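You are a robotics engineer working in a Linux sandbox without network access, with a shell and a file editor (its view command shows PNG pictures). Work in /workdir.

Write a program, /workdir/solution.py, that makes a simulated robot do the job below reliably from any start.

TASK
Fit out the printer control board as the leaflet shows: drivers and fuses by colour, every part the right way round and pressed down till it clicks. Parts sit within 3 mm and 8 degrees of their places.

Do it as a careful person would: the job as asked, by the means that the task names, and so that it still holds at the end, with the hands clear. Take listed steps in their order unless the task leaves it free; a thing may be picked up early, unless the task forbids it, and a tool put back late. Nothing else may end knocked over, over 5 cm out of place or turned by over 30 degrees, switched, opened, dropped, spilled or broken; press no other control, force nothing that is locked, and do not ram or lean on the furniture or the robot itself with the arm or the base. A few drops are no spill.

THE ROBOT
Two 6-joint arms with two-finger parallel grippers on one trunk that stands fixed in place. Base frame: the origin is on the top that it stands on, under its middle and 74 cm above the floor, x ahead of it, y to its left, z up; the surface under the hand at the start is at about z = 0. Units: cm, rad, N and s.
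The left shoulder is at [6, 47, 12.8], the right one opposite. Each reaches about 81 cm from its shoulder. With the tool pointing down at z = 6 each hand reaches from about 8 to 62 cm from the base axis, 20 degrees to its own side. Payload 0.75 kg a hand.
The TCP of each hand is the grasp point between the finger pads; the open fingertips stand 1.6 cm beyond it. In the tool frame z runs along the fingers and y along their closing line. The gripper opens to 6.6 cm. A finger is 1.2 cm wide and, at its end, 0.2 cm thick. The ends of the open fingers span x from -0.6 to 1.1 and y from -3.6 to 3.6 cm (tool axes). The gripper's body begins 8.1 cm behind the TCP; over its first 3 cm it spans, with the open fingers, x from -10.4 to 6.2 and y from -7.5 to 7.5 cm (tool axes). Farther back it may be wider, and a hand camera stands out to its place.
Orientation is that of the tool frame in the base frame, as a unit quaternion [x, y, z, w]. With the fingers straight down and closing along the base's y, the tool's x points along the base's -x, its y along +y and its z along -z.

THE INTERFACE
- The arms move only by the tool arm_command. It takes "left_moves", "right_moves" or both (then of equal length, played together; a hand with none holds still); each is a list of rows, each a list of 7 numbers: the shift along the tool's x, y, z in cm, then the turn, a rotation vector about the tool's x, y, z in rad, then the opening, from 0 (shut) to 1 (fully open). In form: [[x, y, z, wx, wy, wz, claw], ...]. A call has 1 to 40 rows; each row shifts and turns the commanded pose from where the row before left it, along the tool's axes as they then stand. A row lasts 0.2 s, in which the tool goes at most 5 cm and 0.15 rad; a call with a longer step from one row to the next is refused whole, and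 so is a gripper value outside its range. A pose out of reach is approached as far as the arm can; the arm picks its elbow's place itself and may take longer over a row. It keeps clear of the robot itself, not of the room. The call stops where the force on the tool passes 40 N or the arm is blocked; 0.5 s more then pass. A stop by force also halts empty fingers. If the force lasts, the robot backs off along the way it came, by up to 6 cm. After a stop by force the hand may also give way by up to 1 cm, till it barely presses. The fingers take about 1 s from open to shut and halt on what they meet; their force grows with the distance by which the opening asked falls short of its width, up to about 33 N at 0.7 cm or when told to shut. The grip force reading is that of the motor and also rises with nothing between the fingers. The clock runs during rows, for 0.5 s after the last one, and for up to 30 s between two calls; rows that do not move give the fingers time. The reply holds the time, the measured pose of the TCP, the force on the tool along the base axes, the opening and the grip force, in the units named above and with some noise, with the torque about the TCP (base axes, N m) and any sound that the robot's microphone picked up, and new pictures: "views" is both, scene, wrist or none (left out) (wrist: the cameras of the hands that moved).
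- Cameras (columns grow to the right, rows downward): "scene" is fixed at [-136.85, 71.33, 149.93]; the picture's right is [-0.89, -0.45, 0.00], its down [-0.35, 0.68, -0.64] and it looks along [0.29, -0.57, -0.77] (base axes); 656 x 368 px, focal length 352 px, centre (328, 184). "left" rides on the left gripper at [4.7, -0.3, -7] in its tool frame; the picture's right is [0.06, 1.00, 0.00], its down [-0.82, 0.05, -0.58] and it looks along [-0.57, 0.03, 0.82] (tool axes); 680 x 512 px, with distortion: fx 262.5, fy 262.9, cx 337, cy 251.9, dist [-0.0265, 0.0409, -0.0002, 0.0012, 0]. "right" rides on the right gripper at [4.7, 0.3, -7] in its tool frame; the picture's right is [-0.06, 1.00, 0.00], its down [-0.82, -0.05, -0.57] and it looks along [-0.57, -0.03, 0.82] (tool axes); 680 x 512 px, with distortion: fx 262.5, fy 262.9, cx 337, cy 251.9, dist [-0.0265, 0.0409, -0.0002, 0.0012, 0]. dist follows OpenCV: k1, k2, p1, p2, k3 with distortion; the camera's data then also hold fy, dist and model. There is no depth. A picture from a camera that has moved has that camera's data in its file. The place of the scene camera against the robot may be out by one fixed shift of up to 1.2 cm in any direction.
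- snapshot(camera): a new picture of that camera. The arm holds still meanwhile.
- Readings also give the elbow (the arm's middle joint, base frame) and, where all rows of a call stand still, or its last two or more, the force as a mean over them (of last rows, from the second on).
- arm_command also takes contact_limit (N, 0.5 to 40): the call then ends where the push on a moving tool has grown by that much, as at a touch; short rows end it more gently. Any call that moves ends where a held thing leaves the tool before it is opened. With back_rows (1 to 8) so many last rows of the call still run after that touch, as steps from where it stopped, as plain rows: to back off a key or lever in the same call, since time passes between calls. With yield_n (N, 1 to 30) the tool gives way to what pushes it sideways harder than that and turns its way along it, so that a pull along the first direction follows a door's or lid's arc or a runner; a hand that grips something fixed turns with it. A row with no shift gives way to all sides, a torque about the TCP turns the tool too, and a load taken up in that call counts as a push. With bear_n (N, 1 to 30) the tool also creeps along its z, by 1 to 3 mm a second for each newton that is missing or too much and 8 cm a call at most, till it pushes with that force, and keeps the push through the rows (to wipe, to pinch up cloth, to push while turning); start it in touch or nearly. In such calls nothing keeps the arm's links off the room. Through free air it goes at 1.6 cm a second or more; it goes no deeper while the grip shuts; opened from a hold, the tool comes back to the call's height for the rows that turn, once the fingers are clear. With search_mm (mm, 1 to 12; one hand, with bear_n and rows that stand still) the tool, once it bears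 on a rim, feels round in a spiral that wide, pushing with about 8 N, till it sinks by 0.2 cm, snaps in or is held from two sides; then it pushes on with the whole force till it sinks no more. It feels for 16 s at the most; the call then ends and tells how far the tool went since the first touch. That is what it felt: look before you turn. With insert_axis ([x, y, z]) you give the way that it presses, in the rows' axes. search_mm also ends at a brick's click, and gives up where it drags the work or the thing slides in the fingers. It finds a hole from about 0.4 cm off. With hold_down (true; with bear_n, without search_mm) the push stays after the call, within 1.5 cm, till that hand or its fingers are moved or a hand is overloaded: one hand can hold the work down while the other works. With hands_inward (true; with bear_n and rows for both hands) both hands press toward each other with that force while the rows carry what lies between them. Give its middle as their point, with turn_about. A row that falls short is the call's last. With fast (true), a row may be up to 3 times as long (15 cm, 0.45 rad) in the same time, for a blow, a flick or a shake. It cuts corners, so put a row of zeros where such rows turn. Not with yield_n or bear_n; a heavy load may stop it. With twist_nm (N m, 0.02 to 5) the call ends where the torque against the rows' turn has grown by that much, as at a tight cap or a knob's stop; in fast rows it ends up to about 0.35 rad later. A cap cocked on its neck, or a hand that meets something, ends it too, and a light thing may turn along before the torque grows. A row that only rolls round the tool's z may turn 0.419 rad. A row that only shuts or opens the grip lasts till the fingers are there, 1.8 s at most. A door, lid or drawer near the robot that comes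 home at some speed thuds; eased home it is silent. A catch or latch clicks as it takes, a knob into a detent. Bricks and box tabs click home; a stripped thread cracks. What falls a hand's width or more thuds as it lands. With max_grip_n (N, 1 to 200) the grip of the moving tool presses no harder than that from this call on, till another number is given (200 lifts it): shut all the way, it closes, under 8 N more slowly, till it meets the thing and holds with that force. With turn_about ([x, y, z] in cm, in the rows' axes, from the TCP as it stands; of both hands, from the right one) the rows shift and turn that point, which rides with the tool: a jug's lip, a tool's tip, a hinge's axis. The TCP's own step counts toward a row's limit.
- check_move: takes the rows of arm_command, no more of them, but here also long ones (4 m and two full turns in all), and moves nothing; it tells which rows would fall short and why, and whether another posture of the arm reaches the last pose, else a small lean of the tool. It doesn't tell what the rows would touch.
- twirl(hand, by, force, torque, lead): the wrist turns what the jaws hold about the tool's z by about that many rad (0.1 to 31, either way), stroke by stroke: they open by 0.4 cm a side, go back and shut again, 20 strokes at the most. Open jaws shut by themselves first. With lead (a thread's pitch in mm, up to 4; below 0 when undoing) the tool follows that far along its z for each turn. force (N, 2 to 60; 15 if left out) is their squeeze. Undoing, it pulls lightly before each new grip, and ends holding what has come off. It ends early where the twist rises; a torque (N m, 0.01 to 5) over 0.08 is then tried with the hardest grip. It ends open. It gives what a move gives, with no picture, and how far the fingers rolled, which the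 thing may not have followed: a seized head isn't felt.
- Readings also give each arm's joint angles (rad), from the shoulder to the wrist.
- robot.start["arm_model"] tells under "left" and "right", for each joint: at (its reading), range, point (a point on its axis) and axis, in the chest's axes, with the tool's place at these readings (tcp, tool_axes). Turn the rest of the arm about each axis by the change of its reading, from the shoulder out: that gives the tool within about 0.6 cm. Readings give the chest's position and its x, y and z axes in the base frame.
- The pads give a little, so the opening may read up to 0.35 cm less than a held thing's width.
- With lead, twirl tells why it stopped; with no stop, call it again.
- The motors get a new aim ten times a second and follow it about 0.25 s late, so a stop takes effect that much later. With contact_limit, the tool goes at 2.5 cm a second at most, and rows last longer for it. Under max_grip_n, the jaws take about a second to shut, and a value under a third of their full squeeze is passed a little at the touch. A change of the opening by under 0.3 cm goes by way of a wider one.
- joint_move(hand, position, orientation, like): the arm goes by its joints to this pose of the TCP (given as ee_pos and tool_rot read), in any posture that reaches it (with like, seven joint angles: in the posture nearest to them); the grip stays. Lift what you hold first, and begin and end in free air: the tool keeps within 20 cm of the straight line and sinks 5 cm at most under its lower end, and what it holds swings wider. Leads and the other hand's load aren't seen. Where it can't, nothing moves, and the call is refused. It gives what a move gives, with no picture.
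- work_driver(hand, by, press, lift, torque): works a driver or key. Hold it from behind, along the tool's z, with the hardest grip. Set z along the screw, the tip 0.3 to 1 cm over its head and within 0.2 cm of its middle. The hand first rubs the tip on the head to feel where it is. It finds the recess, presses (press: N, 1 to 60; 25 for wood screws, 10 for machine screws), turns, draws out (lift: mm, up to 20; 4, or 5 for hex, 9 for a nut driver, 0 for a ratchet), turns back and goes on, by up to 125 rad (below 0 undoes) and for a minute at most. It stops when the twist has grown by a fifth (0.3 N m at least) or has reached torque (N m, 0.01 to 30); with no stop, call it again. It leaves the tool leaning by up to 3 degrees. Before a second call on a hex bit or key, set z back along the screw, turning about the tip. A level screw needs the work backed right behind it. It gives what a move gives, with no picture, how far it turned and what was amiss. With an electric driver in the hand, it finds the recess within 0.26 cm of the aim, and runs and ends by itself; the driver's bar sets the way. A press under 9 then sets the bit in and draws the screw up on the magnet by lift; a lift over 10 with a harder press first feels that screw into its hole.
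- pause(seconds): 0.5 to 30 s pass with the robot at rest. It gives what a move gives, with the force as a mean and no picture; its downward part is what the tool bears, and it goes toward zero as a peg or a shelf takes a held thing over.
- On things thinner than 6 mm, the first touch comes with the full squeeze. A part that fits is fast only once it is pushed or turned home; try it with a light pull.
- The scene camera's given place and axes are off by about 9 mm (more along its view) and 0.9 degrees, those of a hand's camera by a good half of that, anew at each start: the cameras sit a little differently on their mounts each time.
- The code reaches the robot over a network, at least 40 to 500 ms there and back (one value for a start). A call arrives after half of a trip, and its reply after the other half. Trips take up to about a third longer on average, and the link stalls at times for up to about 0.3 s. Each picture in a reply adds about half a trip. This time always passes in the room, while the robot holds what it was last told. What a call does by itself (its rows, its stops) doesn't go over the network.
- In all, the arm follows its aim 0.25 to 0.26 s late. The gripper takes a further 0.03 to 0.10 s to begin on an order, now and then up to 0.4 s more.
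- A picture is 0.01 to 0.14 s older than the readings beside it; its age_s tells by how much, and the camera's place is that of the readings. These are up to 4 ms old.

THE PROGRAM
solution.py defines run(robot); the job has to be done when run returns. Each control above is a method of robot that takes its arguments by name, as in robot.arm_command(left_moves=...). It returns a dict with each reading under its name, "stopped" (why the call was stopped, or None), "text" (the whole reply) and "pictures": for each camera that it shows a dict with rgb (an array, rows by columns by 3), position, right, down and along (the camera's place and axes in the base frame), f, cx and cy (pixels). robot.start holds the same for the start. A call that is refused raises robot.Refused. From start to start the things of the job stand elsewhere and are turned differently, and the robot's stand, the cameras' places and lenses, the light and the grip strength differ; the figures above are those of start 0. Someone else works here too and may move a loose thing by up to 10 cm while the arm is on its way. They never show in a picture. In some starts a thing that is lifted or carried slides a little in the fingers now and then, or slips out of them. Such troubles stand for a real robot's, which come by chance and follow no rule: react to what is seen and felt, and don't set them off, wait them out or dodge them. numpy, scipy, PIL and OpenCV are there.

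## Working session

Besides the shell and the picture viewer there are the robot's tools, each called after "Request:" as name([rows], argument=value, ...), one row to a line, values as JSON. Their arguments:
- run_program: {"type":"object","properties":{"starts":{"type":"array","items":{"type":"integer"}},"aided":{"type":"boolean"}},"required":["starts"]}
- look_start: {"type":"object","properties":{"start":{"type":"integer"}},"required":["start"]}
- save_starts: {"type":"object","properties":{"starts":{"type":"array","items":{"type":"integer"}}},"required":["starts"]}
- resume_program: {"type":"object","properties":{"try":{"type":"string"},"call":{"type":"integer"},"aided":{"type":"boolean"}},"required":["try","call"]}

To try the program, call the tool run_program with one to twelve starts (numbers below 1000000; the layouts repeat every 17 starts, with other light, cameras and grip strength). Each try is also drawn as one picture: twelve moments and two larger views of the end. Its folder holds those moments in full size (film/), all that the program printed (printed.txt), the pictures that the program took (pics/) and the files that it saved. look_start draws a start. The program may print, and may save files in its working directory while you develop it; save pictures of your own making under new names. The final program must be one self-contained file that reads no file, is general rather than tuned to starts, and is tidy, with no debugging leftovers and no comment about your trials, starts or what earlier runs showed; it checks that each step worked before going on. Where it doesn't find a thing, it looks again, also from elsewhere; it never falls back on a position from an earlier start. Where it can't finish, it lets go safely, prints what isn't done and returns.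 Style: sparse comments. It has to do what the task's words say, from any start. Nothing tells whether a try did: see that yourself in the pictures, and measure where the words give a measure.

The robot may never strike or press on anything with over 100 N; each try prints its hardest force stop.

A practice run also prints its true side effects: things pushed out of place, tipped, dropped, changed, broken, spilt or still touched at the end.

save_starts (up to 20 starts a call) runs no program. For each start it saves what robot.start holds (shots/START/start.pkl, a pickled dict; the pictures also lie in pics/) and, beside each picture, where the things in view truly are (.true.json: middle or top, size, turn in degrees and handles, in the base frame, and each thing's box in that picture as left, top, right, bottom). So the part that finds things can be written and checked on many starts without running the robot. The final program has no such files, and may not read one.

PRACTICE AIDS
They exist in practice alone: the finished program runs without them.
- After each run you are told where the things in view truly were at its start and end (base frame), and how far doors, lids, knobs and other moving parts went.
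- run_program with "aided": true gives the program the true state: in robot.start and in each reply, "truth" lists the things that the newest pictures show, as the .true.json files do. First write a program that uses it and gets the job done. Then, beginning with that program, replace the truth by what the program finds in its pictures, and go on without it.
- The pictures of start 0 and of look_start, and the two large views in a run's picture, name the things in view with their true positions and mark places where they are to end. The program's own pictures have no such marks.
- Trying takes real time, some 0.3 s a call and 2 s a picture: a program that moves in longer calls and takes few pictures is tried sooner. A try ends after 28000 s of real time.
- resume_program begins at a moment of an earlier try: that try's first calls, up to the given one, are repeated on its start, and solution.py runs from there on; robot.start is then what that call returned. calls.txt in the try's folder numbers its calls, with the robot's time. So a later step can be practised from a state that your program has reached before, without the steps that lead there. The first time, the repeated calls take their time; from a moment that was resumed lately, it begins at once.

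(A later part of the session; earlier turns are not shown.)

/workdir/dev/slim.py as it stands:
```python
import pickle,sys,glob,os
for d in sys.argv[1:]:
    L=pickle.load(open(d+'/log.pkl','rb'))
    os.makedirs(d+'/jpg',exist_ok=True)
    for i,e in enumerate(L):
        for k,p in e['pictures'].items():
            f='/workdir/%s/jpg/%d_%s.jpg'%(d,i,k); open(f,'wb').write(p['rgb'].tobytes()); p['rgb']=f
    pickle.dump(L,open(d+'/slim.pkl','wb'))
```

```bash
cd /workdir && for d in runs/033*; do ./py dev/slim.py $d; done >/dev/null; ./py dev/summ.py 033 | cut -c1-220 | head -120
```

```text
== 033_start52 L 1
  26 pinkD        E2.9 slide3.5 g1
  45 purpleD      E3.7 plan2.9 g1 d0/-1 * p11 E3.3 OK
  67 redD         E2.9 plan3.9 g1 d0/-1 p11 p17 p23 p29 TROUBLE(not go in) E2.9 plan3.0 g2 d0/-2 p11 p17 p23 p29 E3.4 * p11 home OK
 128 yellowD      E2.9 plan3.2 g1 d1/-3 * p11 OK
 148 pinkD        E2.9 plan3.3 g1 d0/-1 * p11 E2.8 OK
 172 sink purpleD E2.9 plan2.2 g1 d0/-3 E3.5 * r home OK
 199 sink redD    E2.9 plan2.3 g1 d0/-4 E3.7 * home OK
 227 sink yellowD E2.9 plan3.5 g1 d1/-4 * home OK
 253 sink pinkD   E2.9 plan2.2 g2 d0/-2 * home OK
 274 yellowD     
 276 sink yellowD E3.3 POP g1 POP * L0.60 POP
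 294 yellowD      E3.0 plan3.4 * g2 POP d0/-1 * p11 OK
 315 sink yellowD E2.9 plan2.5 g1 d0/-3 * home OK
 339 radio        E2.2 plan3.5 g1 d1/-2 * p11 OK
 359 brown fuse   E2.8 plan6.7 g2 d2/-3 p11 * p17 OK
 384 red fuse     E2.9 plan6.4 g2 d2/-4 p11 * p17 OK
 408 blue fuse    E2.9 plan6.4 g2 d1/-4 p11 * p17 E2.9 OK
 430 wide plug    E2.7 plan2.2 g1 d0/-5 p11 * p17 OK
 450 narrow plug  E2.7 stage5.0 g3 E2.4 plan2.1 g1 d1/-4 p11 * p17 OK
 484 relay        E2.9 stage2.7 g1 E2.9 plan5.0 g0 d1/-5 p11 * p17 OK
 521 stick        E3.7 plan2.1 g1 d1/-8 p11 * p17 OK
 543 card         E3.3 plan2.9 g0 d1/-8 p11 * p17 OK
final 
== 033_start53 L 2
  25 blue fuse    E2.9 slide4.7 g1 STOP TROUBLE(it is stuck) E2.7 E2.7 slide3.2 g0
  90 purpleD      E2.9 plan2.9 g0 d0/-2 * p11 OK
 110 redD         E2.9 plan3.3 g1 * d0/-1 p11 OK
 131 yellowD      E2.9 plan3.1 g1 d0/-1 * p11 E2.3 OK
 151 pinkD        E3.7 plan4.0 g1 d0/-2 * p11 OK
 172 sink purpleD E2.9 plan2.5 g2 d2/-4 r r r r r r r r r home E3.4 plan2.1 g1 d0/-2 * r home OK
 229 sink redD    E2.9 plan2.4 g1 d1/-3 * home OK
 250 purpleD     
 252 sink purpleD E2.7 g1 L0.60 POP L-0.60 L0.60 L-0.60 L0 TROUBLE(it is stuck) E3.3 g1 * L0.60 POP L-0.60 L0.60 L-0.60 L0 TROUBLE(it is stuck) E3.4 g1 L0.60 L-0.60 STOP L0.60 L-0.60 L0 TROUBLE(it is stuck) E3.5 g1 L0.60
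 315 purpleD      E2.4 plan3.4 g1 d1/-2 * p11 OK
 337 sink purpleD E2.9 plan2.3 g1 d0/-2 * home OK
 360 sink yellowD E-1.8 E-1.4 E-1.8 E2.9 plan2.4 g1 d0/-3 * POP r home OK
 394 yellowD      AGAIN
 396 sink yellowD E3.7 g1 L0.60 L-0.60 STOP POP L0.60 L-0.60 * L0 TROUBLE(it is stuck) E1.7 E2.8 g1
 426 yellowD      E2.6 OK
 428 sink yellowD E2.9 plan5.2 g0 d0/-2 r r r r r r r r r home E2.7 plan2.4 g1 d0/-2 * r home OK
 487 sink pinkD   E2.9 plan2.8 g1 d1/-4 * home OK
 510 radio        E2.7 plan3.5 g1 d1/-3 p11 * p17 OK
 531 brown fuse   E2.9 plan5.4 g4 d1/-4 p11 * p17 E3.0 OK
 557 red fuse     E2.9 plan6.4 g1 d0/-3 p11 * p17 OK
 578 blue fuse    E2.9 E2.9 stage3.1 g1 E2.9 plan6.3 g1 d1/-5 p11 * p17 E2.8 OK
 618 wide plug    E2.7 plan2.5 g1 d1/-5 p11 * p17 E2.7 OK
 643 narrow plug  E2.6 plan3.2 g1 d1/-4 p11 p17 * p23 E2.7 OK
 668 relay        E2.9 plan2.1 g1 d1/-4 p11 * p17 OK
 688 stick        E3.7 plan2.1 g1 d1/-9 p11 * p17 OK
 708 card         E3.2 plan3.0 g2 d1/-10 p11 * p17 OK
final brown fuse z2.4 T2; wide plug z2.7 T2; radio module z2.2 T2; red fuse z2.4 T2; sink3 z3.2 T7; sink-3 z3.3 T90; sink-1 z3.2 T18;
== 033_start54 L 3
  26 purpleD      E2.9 plan3.1 g2 d1/-2 * p11 OK
  46 redD         E2.9 plan3.4 g1 d0/-1 * p11 OK
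  65 yellowD      E2.9 plan4.6 g1 d0/-2 * p11 OK
  86 pinkD        E2.9 plan3.4 g1 d0/-1 p11 p17 p23 p29 E2.7 * p11 home OK
 120 sink purpleD E2.9 plan2.2 g1 d0/-3 * r home OK
 145 sink redD    E2.9 plan2.6 g1 d0/-3 * home OK
 165 purpleD     
 167 sink purpleD E3.7 POP g1 L0.60 L-0.60 L0.60 L-0.60
 186 purpleD      E-0.2 E-1.5 TROUBLE(driver not found) E1.9 stage4.2 g0 POP E2.1 plan6.6 g2 d0/-1 p11 p17 p23 p29 E1.0 * E-1.5 TROUBLE(driver not found)
final red fuse z0.6 T90; wide plug z0.9 T90; narrow plug z0.8 T90; brown fuse z0.3 T90; blue fuse z0.3 T90; sink0 z3.3 T83;
== 033_start55 L 4
  26 purpleD      E2.9 plan3.0 g1 * d0/-1 p11 OK
  45 redD         E2.9 plan4.4 g1 d1/-4 * p11 OK
  66 yellowD      E2.9 plan3.4 g1 * d1/-0 p11 OK
  86 pinkD        E3.7 plan4.4 g0 d1/-2 * p11 OK
 105 sink purpleD E2.9 plan2.1 g0 d0/-2 r * r home E3.4 OK
 133 sink redD    E2.9 plan2.4 g0 d1/-1 * r home E3.7 OK
 158 purpleD     
 160 sink purpleD E3.0 g0 POP L0.60 L-0.60 L0.60 POP STOP L-0.60 L0 TROUBLE(it is stuck) E0.0 E2.9 g0
 198 purpleD      E3.0 plan3.5 g1 d1/-2 * p11 OK
 220 sink purpleD E2.9 plan2.3 g1 d0/-2 * r home E3.3 OK
 247 sink yellowD E2.9 plan2.3 g1 d0/-4 * home OK
 271 sink pinkD   E-1.2 E-2.3 E-2.0 E1.8 E1.7 E1.4 E0.3 TROUBLE(driver not found) E2.9 stage2.9 g1 E2.8 plan4.9 g2 d1/-3 * home OK
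 345 radio        E2.9 plan3.6 g1 d1/-1 p11 * p17 OK
 366 brown fuse   E2.9 plan6.4 g2 d1/-4 p11 * p17 OK
 390 red fuse     E2.9 plan6.3 g1 d0/-2 p11 * p17 OK
 411 blue fuse    E2.9 plan6.2 g1 d1/-3 p11 * p17 OK
 433 wide plug    E2.6 plan2.4 g1 d2/-6 p11 * p17 OK
 454 narrow plug  E2.7 plan2.1 g1 d2/-6 p11 * p17 E2.7 OK
 476 relay        E2.9 plan2.3 g3 d1/-4 p11 * p17 OK
 499 stick        E3.7 plan2.1 g1 d1/-11 d0/-7 p11 * p17 OK
 529 card         E3.1 plan3.3 g1 d1/-7 p11 p17 p23 TROUBLE(not go in) E1.6 E1.6 E0.6 E0.8 E0.0 E0.0 E0.4 E0.0 TROUBLE(card not found) E2.1 E2.2 E1.9 E2.6 plan7.7 TROUBLE(it has moved) E1.2 E1.0 E-1.3 E0.2 E0.0 E1.5 E0.0
final radio module z2.2 T2; card z2.2 T65; sink-3 z3.1 T90;
== 033_start56 L 5
  25 radio        E2.9 slide4.1 g1 STOP TROUBLE(it is stuck) E2.9 slide4.2 g1 STOP TROUBLE(it is stuck) E2.9 slide5.7 g2
 119 blue fuse    E2.0 slide4.4 g1
 158 relay        E2.5 E2.9 slide2.1 g1
 187 purpleD      E2.9 plan3.0 g1 d0/-0 * p11 OK
 206 redD         E2.9 plan4.6 g1 d0/-2 p11 p17 p23 p29 E3.0 * p11 home OK
 237 yellowD      E2.9 plan3.4 g1 d0/-1 * p11 OK
 256 pinkD        E2.9 plan4.2 g1 d0/-2 p11 p17 * p23 POP * OK
 279 sink purpleD E2.9 plan2.9 g1 d1/-3 * r home OK
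 304 sink redD    E-2.1 E-2.0 E2.9 plan2.8 g2 d0/-3 * home OK
 334 sink yellowD E-1.8 E-2.3 E2.9 plan2.3 g1 d0/-2 * home OK
 358 redD        
 360 sink redD    E3.6 TROUBLE(it has moved) E3.7 g1 POP L0.60 L-0.60 STOP L0.60 L-0.60 L0 POP TROUBLE(it is stuck) E2.9 g1 L0.60
 399 redD         E3.2 plan3.7 * g2 POP d1/-1 * p11 OK
 420 sink redD    E2.9 plan2.5 g2 d1/-4 r r r r r r r r r home E2.7 E2.7 plan2.7 POP g1 d2/-3 E2.9 E2.9 plan3.3 g1 d0/-2 * home OK
 493 redD         AGAIN
 495 sink redD    E3.7 g1 L0.60 L-0.60 L0.60 L-0.60 L0 TROUBLE(it is stuck) E3.7 g1 L0.60 POP * L-0.60 POP
 527 redD         E2.9 plan3.9 * g1 POP * d0/-0 p11 OK
 546 sink redD    E2.9 plan2.5 g1 d1/-3 r r r r r r r r r home
 578 sink pinkD   E-2.4 E-2.1 E-1.8 E0.3 E0.9 TROUBLE(driver not found) E2.5 E2.7 plan2.8 g1 d0/-3 r r r r r r r r r home E3.7 plan2.4 g1 d0/-3 E3.7 plan2.7 g1 d0/-4 r r r r r r r r r home E3.7 plan2.8 g1 d0/-4 E3.7 plan
 847 radio        E2.9 plan3.5 g2 d1/-2 p11 * p17 OK
 868 brown fuse   E2.9 plan6.7 g2 d2/-4 p11 * p17 E3.3 OK
 893 red fuse     E2.9 plan6.8 g3 d1/-5 p11 * p17 OK
 918 blue fuse    E2.9 plan6.7 g1 d2/-5 p11 * p17 OK
 940 wide plug    E2.8 plan2.3 g0 d1/-4 p11 p17 * p23 OK
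 963 narrow plug  E2.7 plan2.1 g1 d1/-6 p11 * p17 OK
 984 relay        E2.9 plan2.1 g1 d1/-4 p11 p17 * p23 OK
1006 stick        E3.7 plan2.1 g2 d0/-8 p11 p17 * p23 OK
1029 card         E3.2 plan3.4 g1 d1/-9 p11 * p17 OK
final radio module z2.2 T2; sink0 z3.2 T179; sink1 z3.2 T9;
== 033_start57 L 6
  25 pinkD        E2.9
  28 purpleD      E2.9 plan3.3 g1 * d0/-0 p11 E2.4 OK
  50 redD         E-2.5 E0.2 E1.4 E1.2 E1.1 E2.9 plan3.2 g2 d0/-1 p11 p17 p23 p29 E2.6 * home OK
```

```bash
cd /workdir && cat src/j_job.py
```

```text
from i_bench import *

# ---------------------------------------------------------------- the job

# How far beside its seat a part is offered, try after try, along the camera's view.
OFFERS = (0, 0, 0, 0.2, -0.2)
ROLL = np.eye(6)[5]
TWIST = np.outer((0, 1, -1, 1, -1, 0), ROLL)


class Fitter(Bench):
    def come_down(self, arm, hand, opening=None, views="wrist"):
        """Brings a hand to a pose, the last of the way straight from above."""
        above = arm.reach(raised(hand, 1), -0.02)
        self.go(arm, above, opening)
        arm.jump(above)
        if stopped := arm.follow(arm.line(hand, stride=0.5), views=views):
            raise Trouble(stopped)

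    def rise(self, arm, height, views="none"):
        if stopped := arm.follow(arm.line(raised(arm.hand(), height), stride=1), views=views):
            raise Trouble(stopped)

    def let_go(self, part, opening):
        """Opens the fingers; after a click the hand bears down a little meanwhile, so that it pulls on no latch."""
        arm = self.working
        if part.held is not None and arm.width > part.grip - 0.15:
            part.pose = arm.hand() @ part.held
        part.held, arm.load = None, np.zeros((0, 3))
        if not part.base:
            arm.push(arm.joints, arm.hand()[:3, 3], -2 * Z)
        arm.send([], opening)

    def check_hold(self, part, stopped=None):
        part.pose = self.working.hand() @ part.held
        if stopped or abs(self.working.width - part.grip) > min(0.25, 0.6 * part.grip):
            raise Trouble(stopped or "it slipped out")

    def take_hold(self, part, plan):
        if plan.cost == np.inf:
            raise Trouble("no grasp")
        arm = plan.arm
        self.come_down(arm, raised(part.pose @ plan.grasp, 2), max(plan.wide, 2.8))
        view = arm.view()
        found = self.track(part, view, part.middle, np.eye(3), (0.15, 0.15, 0.04), (0.005, 0.005, 0.03))
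        report("pre", part, found, [view], boxes=self.boxes(part))  # DEV
        if found.fit + found.agreement > 0.5 and norm(found.middle - part.middle) < 0.6:
            part.pose = found.pose
        elif part.trouble != "it has moved":
            raise Trouble("it has moved")
        part.failed.append(plan.grasp)
        if plan.wide < 2.5:
            arm.send([], plan.wide)
        miss = arm.settle(part.pose @ plan.grasp, 0.04 + 0.11 * (plan.wide - plan.width))
        if miss > 0.45:
            raise Trouble("the fingers met something")
        arm.relax(0)
        report("grip", part, miss=miss, width=arm.width - plan.width, off=gap(arm.hand(), part.pose @ plan.grasp)[:3] * 10)  # DEV
        ideal, width, widest = inv(plan.grasp), arm.width + 0.09, abs(plan.grasp[:3, 1]) @ part.kind.shape.size
        deep, meant = (-carry(T, part.kind.shape.vertices)[:, 2].min() for T in (inv(arm.hand()) @ part.pose, ideal))
        if max(plan.width - width, width - widest) > min(0.16, 0.4 * plan.width) or deep < 0.55 * meant:
            arm.relax(min(arm.width + 0.6, OPEN))
            raise Trouble("the grip was wrong")
        part.held = nudge(ideal, gap(inv(arm.hand()) @ part.pose, ideal) * (1, 0, 1, 0, 1, 0))
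        part.grip, arm.load = arm.width, carry(part.held, part.kind.shape.corners)

    def look_at_held(self, part, view):
        """Corrects how a part sits in the fingers."""
        self.check_hold(part)
        hand = view.arm.hand()
        found = self.track(part, view, hand[:3, 3], hand[:3, :3], (0.06, 0.03, 0.04), 0.003)
        report("held", part, found, [view], boxes=self.boxes(part))  # DEV
        part.pose, part.held = found.pose, inv(hand) @ found.pose

    def pick(self, part, plan):
        self.take_hold(part, plan)
        self.rise(plan.arm, 2.5, "wrist")
        self.look_at_held(part, plan.arm.view())

    def put_down(self, part, goal, opening):
        arm = self.working
        self.come_down(arm, raised(goal, 0.5) @ inv(part.held), views="none")
        self.check_hold(part)
        arm.follow(arm.line(raised(goal, -2 * GRAZE) @ inv(part.held), stride=0.3))
        self.let_go(part, opening)
        self.rise(arm, 3)
        part.failed.clear()

    def press(self, arm, point, way):
        """Presses down, harder and harder, till something is heard or stays stuck well short of the end of its way."""
        start = arm.hand()
        for force in (11, 17, 23, 29):
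            before = arm.hand()[2, 3]
            joints = arm.reach(raised(start, before - start[2, 3]), -1)
            stopped = arm.push(joints, point, -force * Z, np.outer((6, -6, 0), SHAKE) * (not arm.clicked))
            *aside, sunk = (start - arm.hand())[:3, 3]
            say("press", force, sunk * 10, np.array(aside) * 10, arm.force, arm.clicked, quiet=True)  # DEV
            blocked = force > 20 and way - sunk > 0.4 and before - arm.hand()[2, 3] < 0.06
            if stopped or arm.sound or blocked or norm(aside) > 0.35 or sunk > way + 0.4:
                break

    def insert(self, part, plan):
        arm, depth = plan.arm, part.kind.depth
        seat, goal = inv(self.board.pose) @ plan.goal, plan.goal

        def miss(height):
            return gap(frame(aside + height * Z) @ goal, arm.hand() @ part.held)[[0, 1, 2, 5]]

        def lower(height, shakes):
            self.check_hold(part, arm.guide(part.pose[:3, 3], np.minimum(miss(height), (1, 1, 0, 1)), shakes))
            return norm(miss(0)[:2]), -miss(0)[2]

        for _ in range(3):
            self.come_down(arm, raised(goal, depth + 0.9) @ inv(part.held))
            view, arm.sound = arm.view(), None
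            self.look_at_held(part, view)
            goal = self.board_in(view) @ seat
            aside = OFFERS[part.offers % len(OFFERS)] * np.cross(arm.hand()[:3, 1], Z)
            part.offers += 1
            report("hover", part, goal=goal, board=gap(goal, plan.goal)[:3] * 10)  # DEV
            for clearance in (0.65, 0.4, 0.25, 0.25):
                beside, above = lower(depth + clearance, (16, -13, 10, -7, 4, 0))
                report("poise", part, miss=miss(depth) * (10, 10, 10, 57))  # DEV
                if above < depth + (0.35 if beside < 0.06 else 0):
                    break
            if beside < 0.25 and not arm.sound:
                beside, above = lower(0.2 if part.base else depth - 0.7, (-5, 5, -5, 5, -5, 4, 0))
            report("down", part, miss=miss(0) * (10, 10, 10, 57))  # DEV
            if part.base:
                # A heat sink that latches while it is held levers its driver loose, so it is only laid on.
                if arm.sound or beside < 0.16 and above < 0.47:
                    return
            elif arm.clicked or not arm.sound and beside < 0.3 and above < depth - 0.08:
                self.press(arm, goal[:3, 3], above)
                report("pressed", part, miss=miss(0) * (10, 10, 10, 57), click=arm.clicked)  # DEV
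                if arm.clicked or not arm.sound and norm(miss(0)[:3]) < 0.25:
                    return
                if not arm.sound:
                    self.rise(arm, depth + 1)
                    break
            self.rise(arm, depth + 1)
        raise Trouble("it did not go in")

    def press_home(self, part):
        """Presses on a part that stands in its seat with the shut fingers, best of the hand that saw it there."""
        def effort(option):
            arm, hand = option
            return strain(arm, hand) + 0.5 * norm(gap(hand, arm.hand())[3:]) + (arm is not self.working)

        top, space, part.pressed = part.pose @ frame(part.kind.shape.hi[2] * Z), self.space(part), True
        hands = [top @ frame(R=facing(yaw * DEG, lean * DEG)) for yaw in range(0, 360, 45) for lean in (0, -15, 15)]
        options = [(arm, hand) for hand in hands if space.room(hand, hand_balls(0)) > 0.1 for arm in self.arms]
        if not options:
            raise Trouble("no room to press")
        arm, hand = min(options, key=effort)
        self.come_down(arm, raised(hand, 0.6), 0, "none")
        arm.sound = None
        for height in (0.3, -0.15):
            arm.guide(hand[:3, 3], gap(raised(hand, height), arm.hand())[[0, 1, 2, 5]], (-8, 6, -4, 0))
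        # A heat sink that is struck home jars its driver loose, so the push on it grows slowly.
        for _ in range(9 if part.base else 0):
            miss = gap(hand, arm.hand())[:3]
            if not arm.sound and norm(miss) < 0.45:
                arm.guide(hand[:3, 3], (*miss[:2] / 2, -0.2, 0), (-4, 3, -2, 0))
                say("ramp", -gap(hand, arm.hand())[:3] * 10, arm.force, quiet=True)  # DEV
        if not arm.sound and not part.base:
            self.press(arm, hand[:3, 3], 0.3)
        report("home", part, click=arm.clicked, off=gap(arm.hand(), hand)[:3] * 10)  # DEV
        self.draw_back(part)

    def stuck(self, part):
        foot = carry(inv(self.board.pose) @ part.pose, part.kind.shape.vertices[part.kind.shape.vertices[:, 2] < 0.01])
        return part.pose[2, 2] > 0.95 and foot[:, 2].max() < PCB - 0.35 and over_pcb(foot).any()

    def slide_off(self, part):
        """Works a part whose legs are caught under the PCB to its edge, and puts it on the table."""
        board, kind = self.board.pose, part.kind
        top = kind.shape.hi[2] * Z
        part.pose = frame(carry(part.pose, top) - top, rot(heading(part.pose) * Z))
        fittings = Space([(inv(board) @ T, lo, hi, colour) for T, lo, hi, colour in self.boxes(part, PLATE, *CHIPS)[1:]
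                          if norm(carry(T, np.add(lo, hi) / 2) - part.middle) < 14])
        plan = plan_slide(self.arms, kind, part.pose, board, self.space(part), fittings, part.failed)
        if plan.cost < np.inf: report("slide", part, plan=plan, steps=len(plan.way))  # DEV
        self.take_hold(part, plan)
        arm, force, passed = plan.arm, 5, 0
        way = [frame(arm.hand()[:3, 3] - plan.way[0][:3, 3]) @ hand for hand in plan.way]
        way += [frame((way[-1] - way[max(len(way) - 5, 0)])[:3, 3] * k / 3) @ way[-1] for k in range(1, 8)]
        for _ in range(90):
            hand = arm.hand()
            passed += np.argmin([norm(gap(each, hand) * (1, 1, 0, 0, 0, 0.5)) for each in way[passed:]])
            self.check_hold(part)
            if passed >= len(plan.way) or not over_pcb(carry(inv(board) @ part.pose, kind.shape.vertices)).any():
                break
            ahead = (way[passed + 4] - hand)[:3, 3] * (1, 1, 0)
            pull = min(force, 25) * ahead / max(norm(ahead), 0.3)
            stopped = arm.push(arm.reach(way[passed + 1], -1), hand[:3, 3], pull, 0.14 * TWIST)
            moved = norm(gap(arm.hand(), hand) * (1, 1, 0, 0, 0, 1))
            say("drag", passed, force, moved, gap(arm.hand(), way[passed])[[0, 1, 2, 5]], arm.width, quiet=True)  # DEV
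            force = max(force + 2 * int(moved < 0.15) - 2 * int(moved > 0.4), 3)
            if stopped or force > 35:
                raise Trouble("it is stuck")
        arm.relax()
        low = arm.hand()[2, 3]
        self.rise(arm, 1)
        if arm.hand()[2, 3] < low + 0.5:
            raise Trouble("it is stuck")
        self.rise(arm, 2)
        self.set_aside(part)

    def wedged_in(self, part):
        """The holders whose slots' walls an upright part touches without standing in one."""
        if part.pose[2, 2] < 0.95 or any(norm(gap(part.pose, slot)) < 0.7 for slot in self.slots(part.kind, part.middle)):
            return []
        walls = {number: Space([(T, lo - Z, hi, colour) for T, lo, hi, colour in HOLDERS[number].placed(pose)[1:]])
                 for number, pose in self.holders.items()}
        points = carry(part.pose, part.kind.shape.vertices)
        return [number for number in walls if walls[number].distances(points).min() < (0.4 if part.failed else 0.1)]

    def pull_free(self, part, plan):
        """Pulls a part up while the other hand holds its holder down, and puts it on the table."""
        self.take_hold(part, plan)
        arm, helper, start, near = plan.arm, plan.helper, plan.arm.hand(), raised(plan.holding, 1.2)
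        space = Space(self.boxes() + hand_boxes(start, arm.width))
        say("helper", (near[:3, 3] - part.middle), near[:3, 2], start[:3, 2])  # DEV
        helper.send([], 0)
        self.travel(helper, helper.reach(near @ BACK, -1), space, 0)
        try:
            helper.jump(helper.joints)
            if helper.settle(near, 0.2) > 0.6:
                raise Trouble("the fingers met something")
            for force in (8, 25):
                self.check_hold(part, helper.push(helper.reach(raised(plan.holding, 0.2), -1), near[:3, 3], -force * Z))
            for force in (6, 12, 18, 22, 25, 27, 29, 31, 33, 33):
                joints = arm.reach(raised(start, arm.hand()[2, 3] - start[2, 3]), -1)
                self.check_hold(part, arm.push(joints, start[:3, 3], force * Z, 0.07 * TWIST))
                say("pull", force, gap(arm.hand(), start) * (10, 10, 10, 57, 57, 57), arm.width, arm.force, arm.reply[helper.side + "_ee_pos"], arm.reply[helper.side + "_force"], quiet=True)  # DEV
                if arm.hand()[2, 3] > start[2, 3] + 1:
                    break
            else:
                raise Trouble("it is stuck")
        finally:
            arm.relax()
            helper.relax()
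            helper.follow(helper.line(near) + helper.line(near @ BACK, near))
            self.travel(helper, self.parked(helper), space, 0)
        self.rise(arm, 2)
        self.set_aside(part)

    def set_aside(self, part):
        """Puts a held part on the table, tilted as it is."""
        arm, space, options = self.working, Space(self.boxes(part)[1:]), []
        self.check_hold(part)
        for spot, yaw in itertools.product(self.free_spots(part), np.arange(-180, 180, 30) * DEG):
            R = rot(yaw * Z) @ part.pose[:3, :3]
            goal = frame(spot + (GRAZE - (part.kind.shape.vertices @ R[2]).min()) * Z, R)
            hand = goal @ inv(part.held)
            options.append((strain(arm, hand) + 0.1 * abs(yaw) - 3 * space.room(hand, hand_balls(arm.width + 1.2), 1), goal))
        self.put_down(part, min(options, key=lambda option: option[0])[1], arm.width + 1.2)

    def twist_off(self, part, opening):
        """Turns a held heat sink off its driver, which would else come up with it."""
        arm, joints, start = self.working, self.working.joints, self.working.hand()
        for angle in (0.6, -0.6, 0.6, -0.6, 0):
            arm.push(joints, start[:3, 3], -6 * Z, np.outer((angle / 2, angle), ROLL))
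            say("lever", angle, gap(arm.hand(), start) * (10, 10, 10, 57, 57, 57), arm.force, arm.width, part.grip)  # DEV
            if abs(arm.joints - joints)[5] > 0.5 and abs(arm.width - part.grip) < 0.07:
                return arm.relax()
        self.let_go(part, opening)
        raise Trouble("it is stuck")

    def move_aside(self, part):
        self.find(part)
        start = self.standing(part)
        plan = plan_moves(self.arms, part.kind, start, [raised(start, 1)], self.space(part), part.failed)[0]
        self.take_hold(part, plan)
        if part.base and self.off_seat(part, self.board.pose)[0] < 0.5:
            self.twist_off(part, plan.wide)
        self.rise(plan.arm, 2.5)
        self.set_aside(part)
        part.cleared = True

    def off_seat(self, part, board):
        """How far a part is from its seat: sideways, upward, and turned."""
        seat = board @ part.seat
        shift = part.middle - carry(seat, part.kind.shape.middle)
        return np.array([norm(shift[:2]), abs(shift[2]), part.kind.turn_between(part.pose, seat)])

    def shows_in_seat(self, part, view, proud):
        """Whether a picture shows a part in its seat, or so much above it."""
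        board = raised(self.board_in(view), proud)
        part.pose = board @ part.seat
        found = self.track(part, view, part.pose[:3, 3], np.eye(3), (0.08, 0.08, 0.05), 0.04)
        report("check", part, found, [view], boxes=self.boxes(part), seat=board @ part.seat)  # DEV
        part.pose = found.pose
        return found.agreement > 0.6 and (self.off_seat(part, board) < (0.25, 0.2, 5 * DEG)).all()

    def draw_back(self, part):
        """Lifts the hand from a part that it has put in, and counts that as fitted if it clicked and looks so."""
        arm = self.working
        self.rise(arm, 2.5, "wrist")
        part.clicked, part.pose = arm.clicked or bool(part.base and arm.sound), self.board.pose @ part.seat
        part.pressed |= bool(arm.sound)
        if part.clicked and self.shows_in_seat(part, arm.view(), 0):
            self.accept(part)
        elif part.base and not part.pressed and self.shows_in_seat(part, arm.view(), 0.13):
            self.press_home(part)

    def accept(self, part):
        part.fitted, part.pose = True, self.board.pose @ part.seat
        self.board.features.pop(part.base or SOCKETS[part.name], None)
        if not part.base:
            self.board.features[part] = part.kind.shape.moved(part.seat)
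        report("done", part)  # DEV

    def unlatched(self):
        """How many more parts count as fitted than latches were heard to shut and not to open."""
        return sum(part.fitted for part in self.parts) - sum(arm.latches for arm in self.arms)

    def refit(self, lowest):
        """Takes a part out and puts it in again; a driver does not latch under its heat sink."""
        sink = next((part for part in self.parts if part.base is lowest and part.fitted), None)
        if sink:
            sink.loosen()
            self.persist(sink, self.move_aside, lambda: sink.cleared)
            if not sink.cleared:
                return
        lowest.loosen()
        lowest.clicked = self.unlatched() < 0
        self.board.features.pop(lowest, None)
        for part in filter(None, (lowest, sink)):
            self.fit(part)

    def mend_latches(self, latest):
        """Refits the parts near which a latch was heard to open, till as many have shut again."""
        def distance(part):
            rooms = [Space([part.box()]).room(hand, hand_balls(width), 50) for arm in self.arms for hand, width in arm.pops]
            return min(rooms, default=0) + 2 * (part is latest and not part.base)

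        near = sorted((part for part in self.parts if part.fitted), key=distance)
        for lowest in list(dict.fromkeys(part.base or part for part in near))[:3]:
            if self.unlatched() > 0:
                say("AGAIN", lowest.name)  # DEV
                self.refit(lowest)
        if self.unlatched() > 0:
            print(f"A latch near the {near[0].name} was heard to open and not to shut again.")
        self.working.latches += self.unlatched()
        for arm in self.arms:
            arm.pops.clear()

    @staticmethod
    def standing(part):
        lowest = carry(part.pose, part.kind.shape.vertices)[:, 2].min()
        return raised(part.pose, (GRAZE - lowest) * (lowest < 0.15))

    def make_way(self, part):
        """Moves the loose parts that lie close to one."""
        middle = part.middle
        for other in self.parts:
            if other is not part and not other.fitted and other.pose is not None and norm(other.middle - middle) < 3.5:
                other.cleared = False
                self.persist(other, self.move_aside, lambda: other.cleared)

    def advance(self, part):
        """Does the next thing that brings a part nearer to being fitted."""
        self.find(part)
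        off = self.off_seat(part, self.board.pose)
        if part.clicked and (off < (0.6, 0.35, 10 * DEG)).all():
            return self.accept(part)
        if not part.pressed and (off < (0.4, 0.6 * part.kind.depth + 0.1, 12 * DEG)).all():
            return self.press_home(part)
        part.clicked = False
        if self.stuck(part):
            return self.slide_off(part)
        for number in self.wedged_in(part):
            plan = plan_pull(self.arms, part.kind, part.pose, HOLDERS[number], self.holders[number], self.boxes(part), part.failed)
            if plan.cost < np.inf:
                return self.pull_free(part, plan)
        seats, space = [self.board.pose @ part.seat @ turn for turn in part.kind.turns], self.space(part)
        start = self.standing(part)
        plan = min(plan_moves(self.arms, part.kind, start, seats, space, part.failed), key=COST)
        if plan.cost > 9:
            first, onward = plan_stopover(self.arms, part.kind, start, seats, space, self.free_spots(part), part.failed)
            if first.cost < np.inf and (plan.cost == np.inf or max(first.cost, onward) < plan.cost - 1):
                report("stage", part, plan=first, onward=onward)  # DEV
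                self.pick(part, first)
                return self.put_down(part, first.goal, first.loose)
        if plan.cost == np.inf:
            self.make_way(part)
        else: report("plan", part, plan=plan)  # DEV
        self.pick(part, plan)
        self.insert(part, plan)
        self.let_go(part, plan.loose)
        part.pressed = False
        self.draw_back(part)

    def recover(self, part):
        """Gets the hand empty and clear after a step has failed."""
        arm = self.working
        with contextlib.suppress(Trouble):
            if part.held is not None and not self.stuck(part) and not self.wedged_in(part):
                self.set_aside(part)
        if part.held is not None:
            part.pose = arm.hand() @ part.held
            self.let_go(part, min(part.grip + 0.6, OPEN))
            part.pose = raised(part.pose, min(2 - part.middle[2], 0))
        with contextlib.suppress(Trouble):
            self.rise(arm, 2.5)

    def persist(self, part, step, done):
        for _ in range(14):
            try:
                if done() or part.searches > 3:
                    return
                if give_up(part): return  # DEV
                step(part)
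            except Trouble as trouble:
                say("TROUBLE", part.name, str(trouble)[:60])  # DEV
                part.trouble = str(trouble)
                self.recover(part)

    def fit(self, part):
        if not part.base or part.base.fitted:
            self.persist(part, self.advance, lambda: part.fitted)

    def clear_away(self, part):
        self.find(part)
        if self.stuck(part):
            self.slide_off(part)
        else:
            part.cleared = True

    def work(self):
        self.take_stock(self.get_bearings())
        report("stock", self.parts)  # DEV
        for part in self.parts:
            self.persist(part, self.clear_away, lambda: part.cleared or part.pose is not None and (
                abs(carry(inv(self.board.pose), part.middle)[:2]) > (11.5, 7.7)).any())
        for part in 2 * self.parts:
            if not wanted(part): continue  # DEV
            part.searches = 0
            self.fit(part)
            self.mend_latches(part)
            extra(self, part)  # DEV


def run(robot):
    fitter = Fitter(robot)
    try:
        fitter.work()
        fitter.go(fitter.working, fitter.parked(fitter.working), OPEN)
    except Trouble as trouble:
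        print("Stopped:", trouble)
    for part in fitter.parts:
        if not part.fitted:
            if part.trouble == "not reached": continue  # DEV
            print(f"Not fitted: the {part.name} ({part.trouble})")
```

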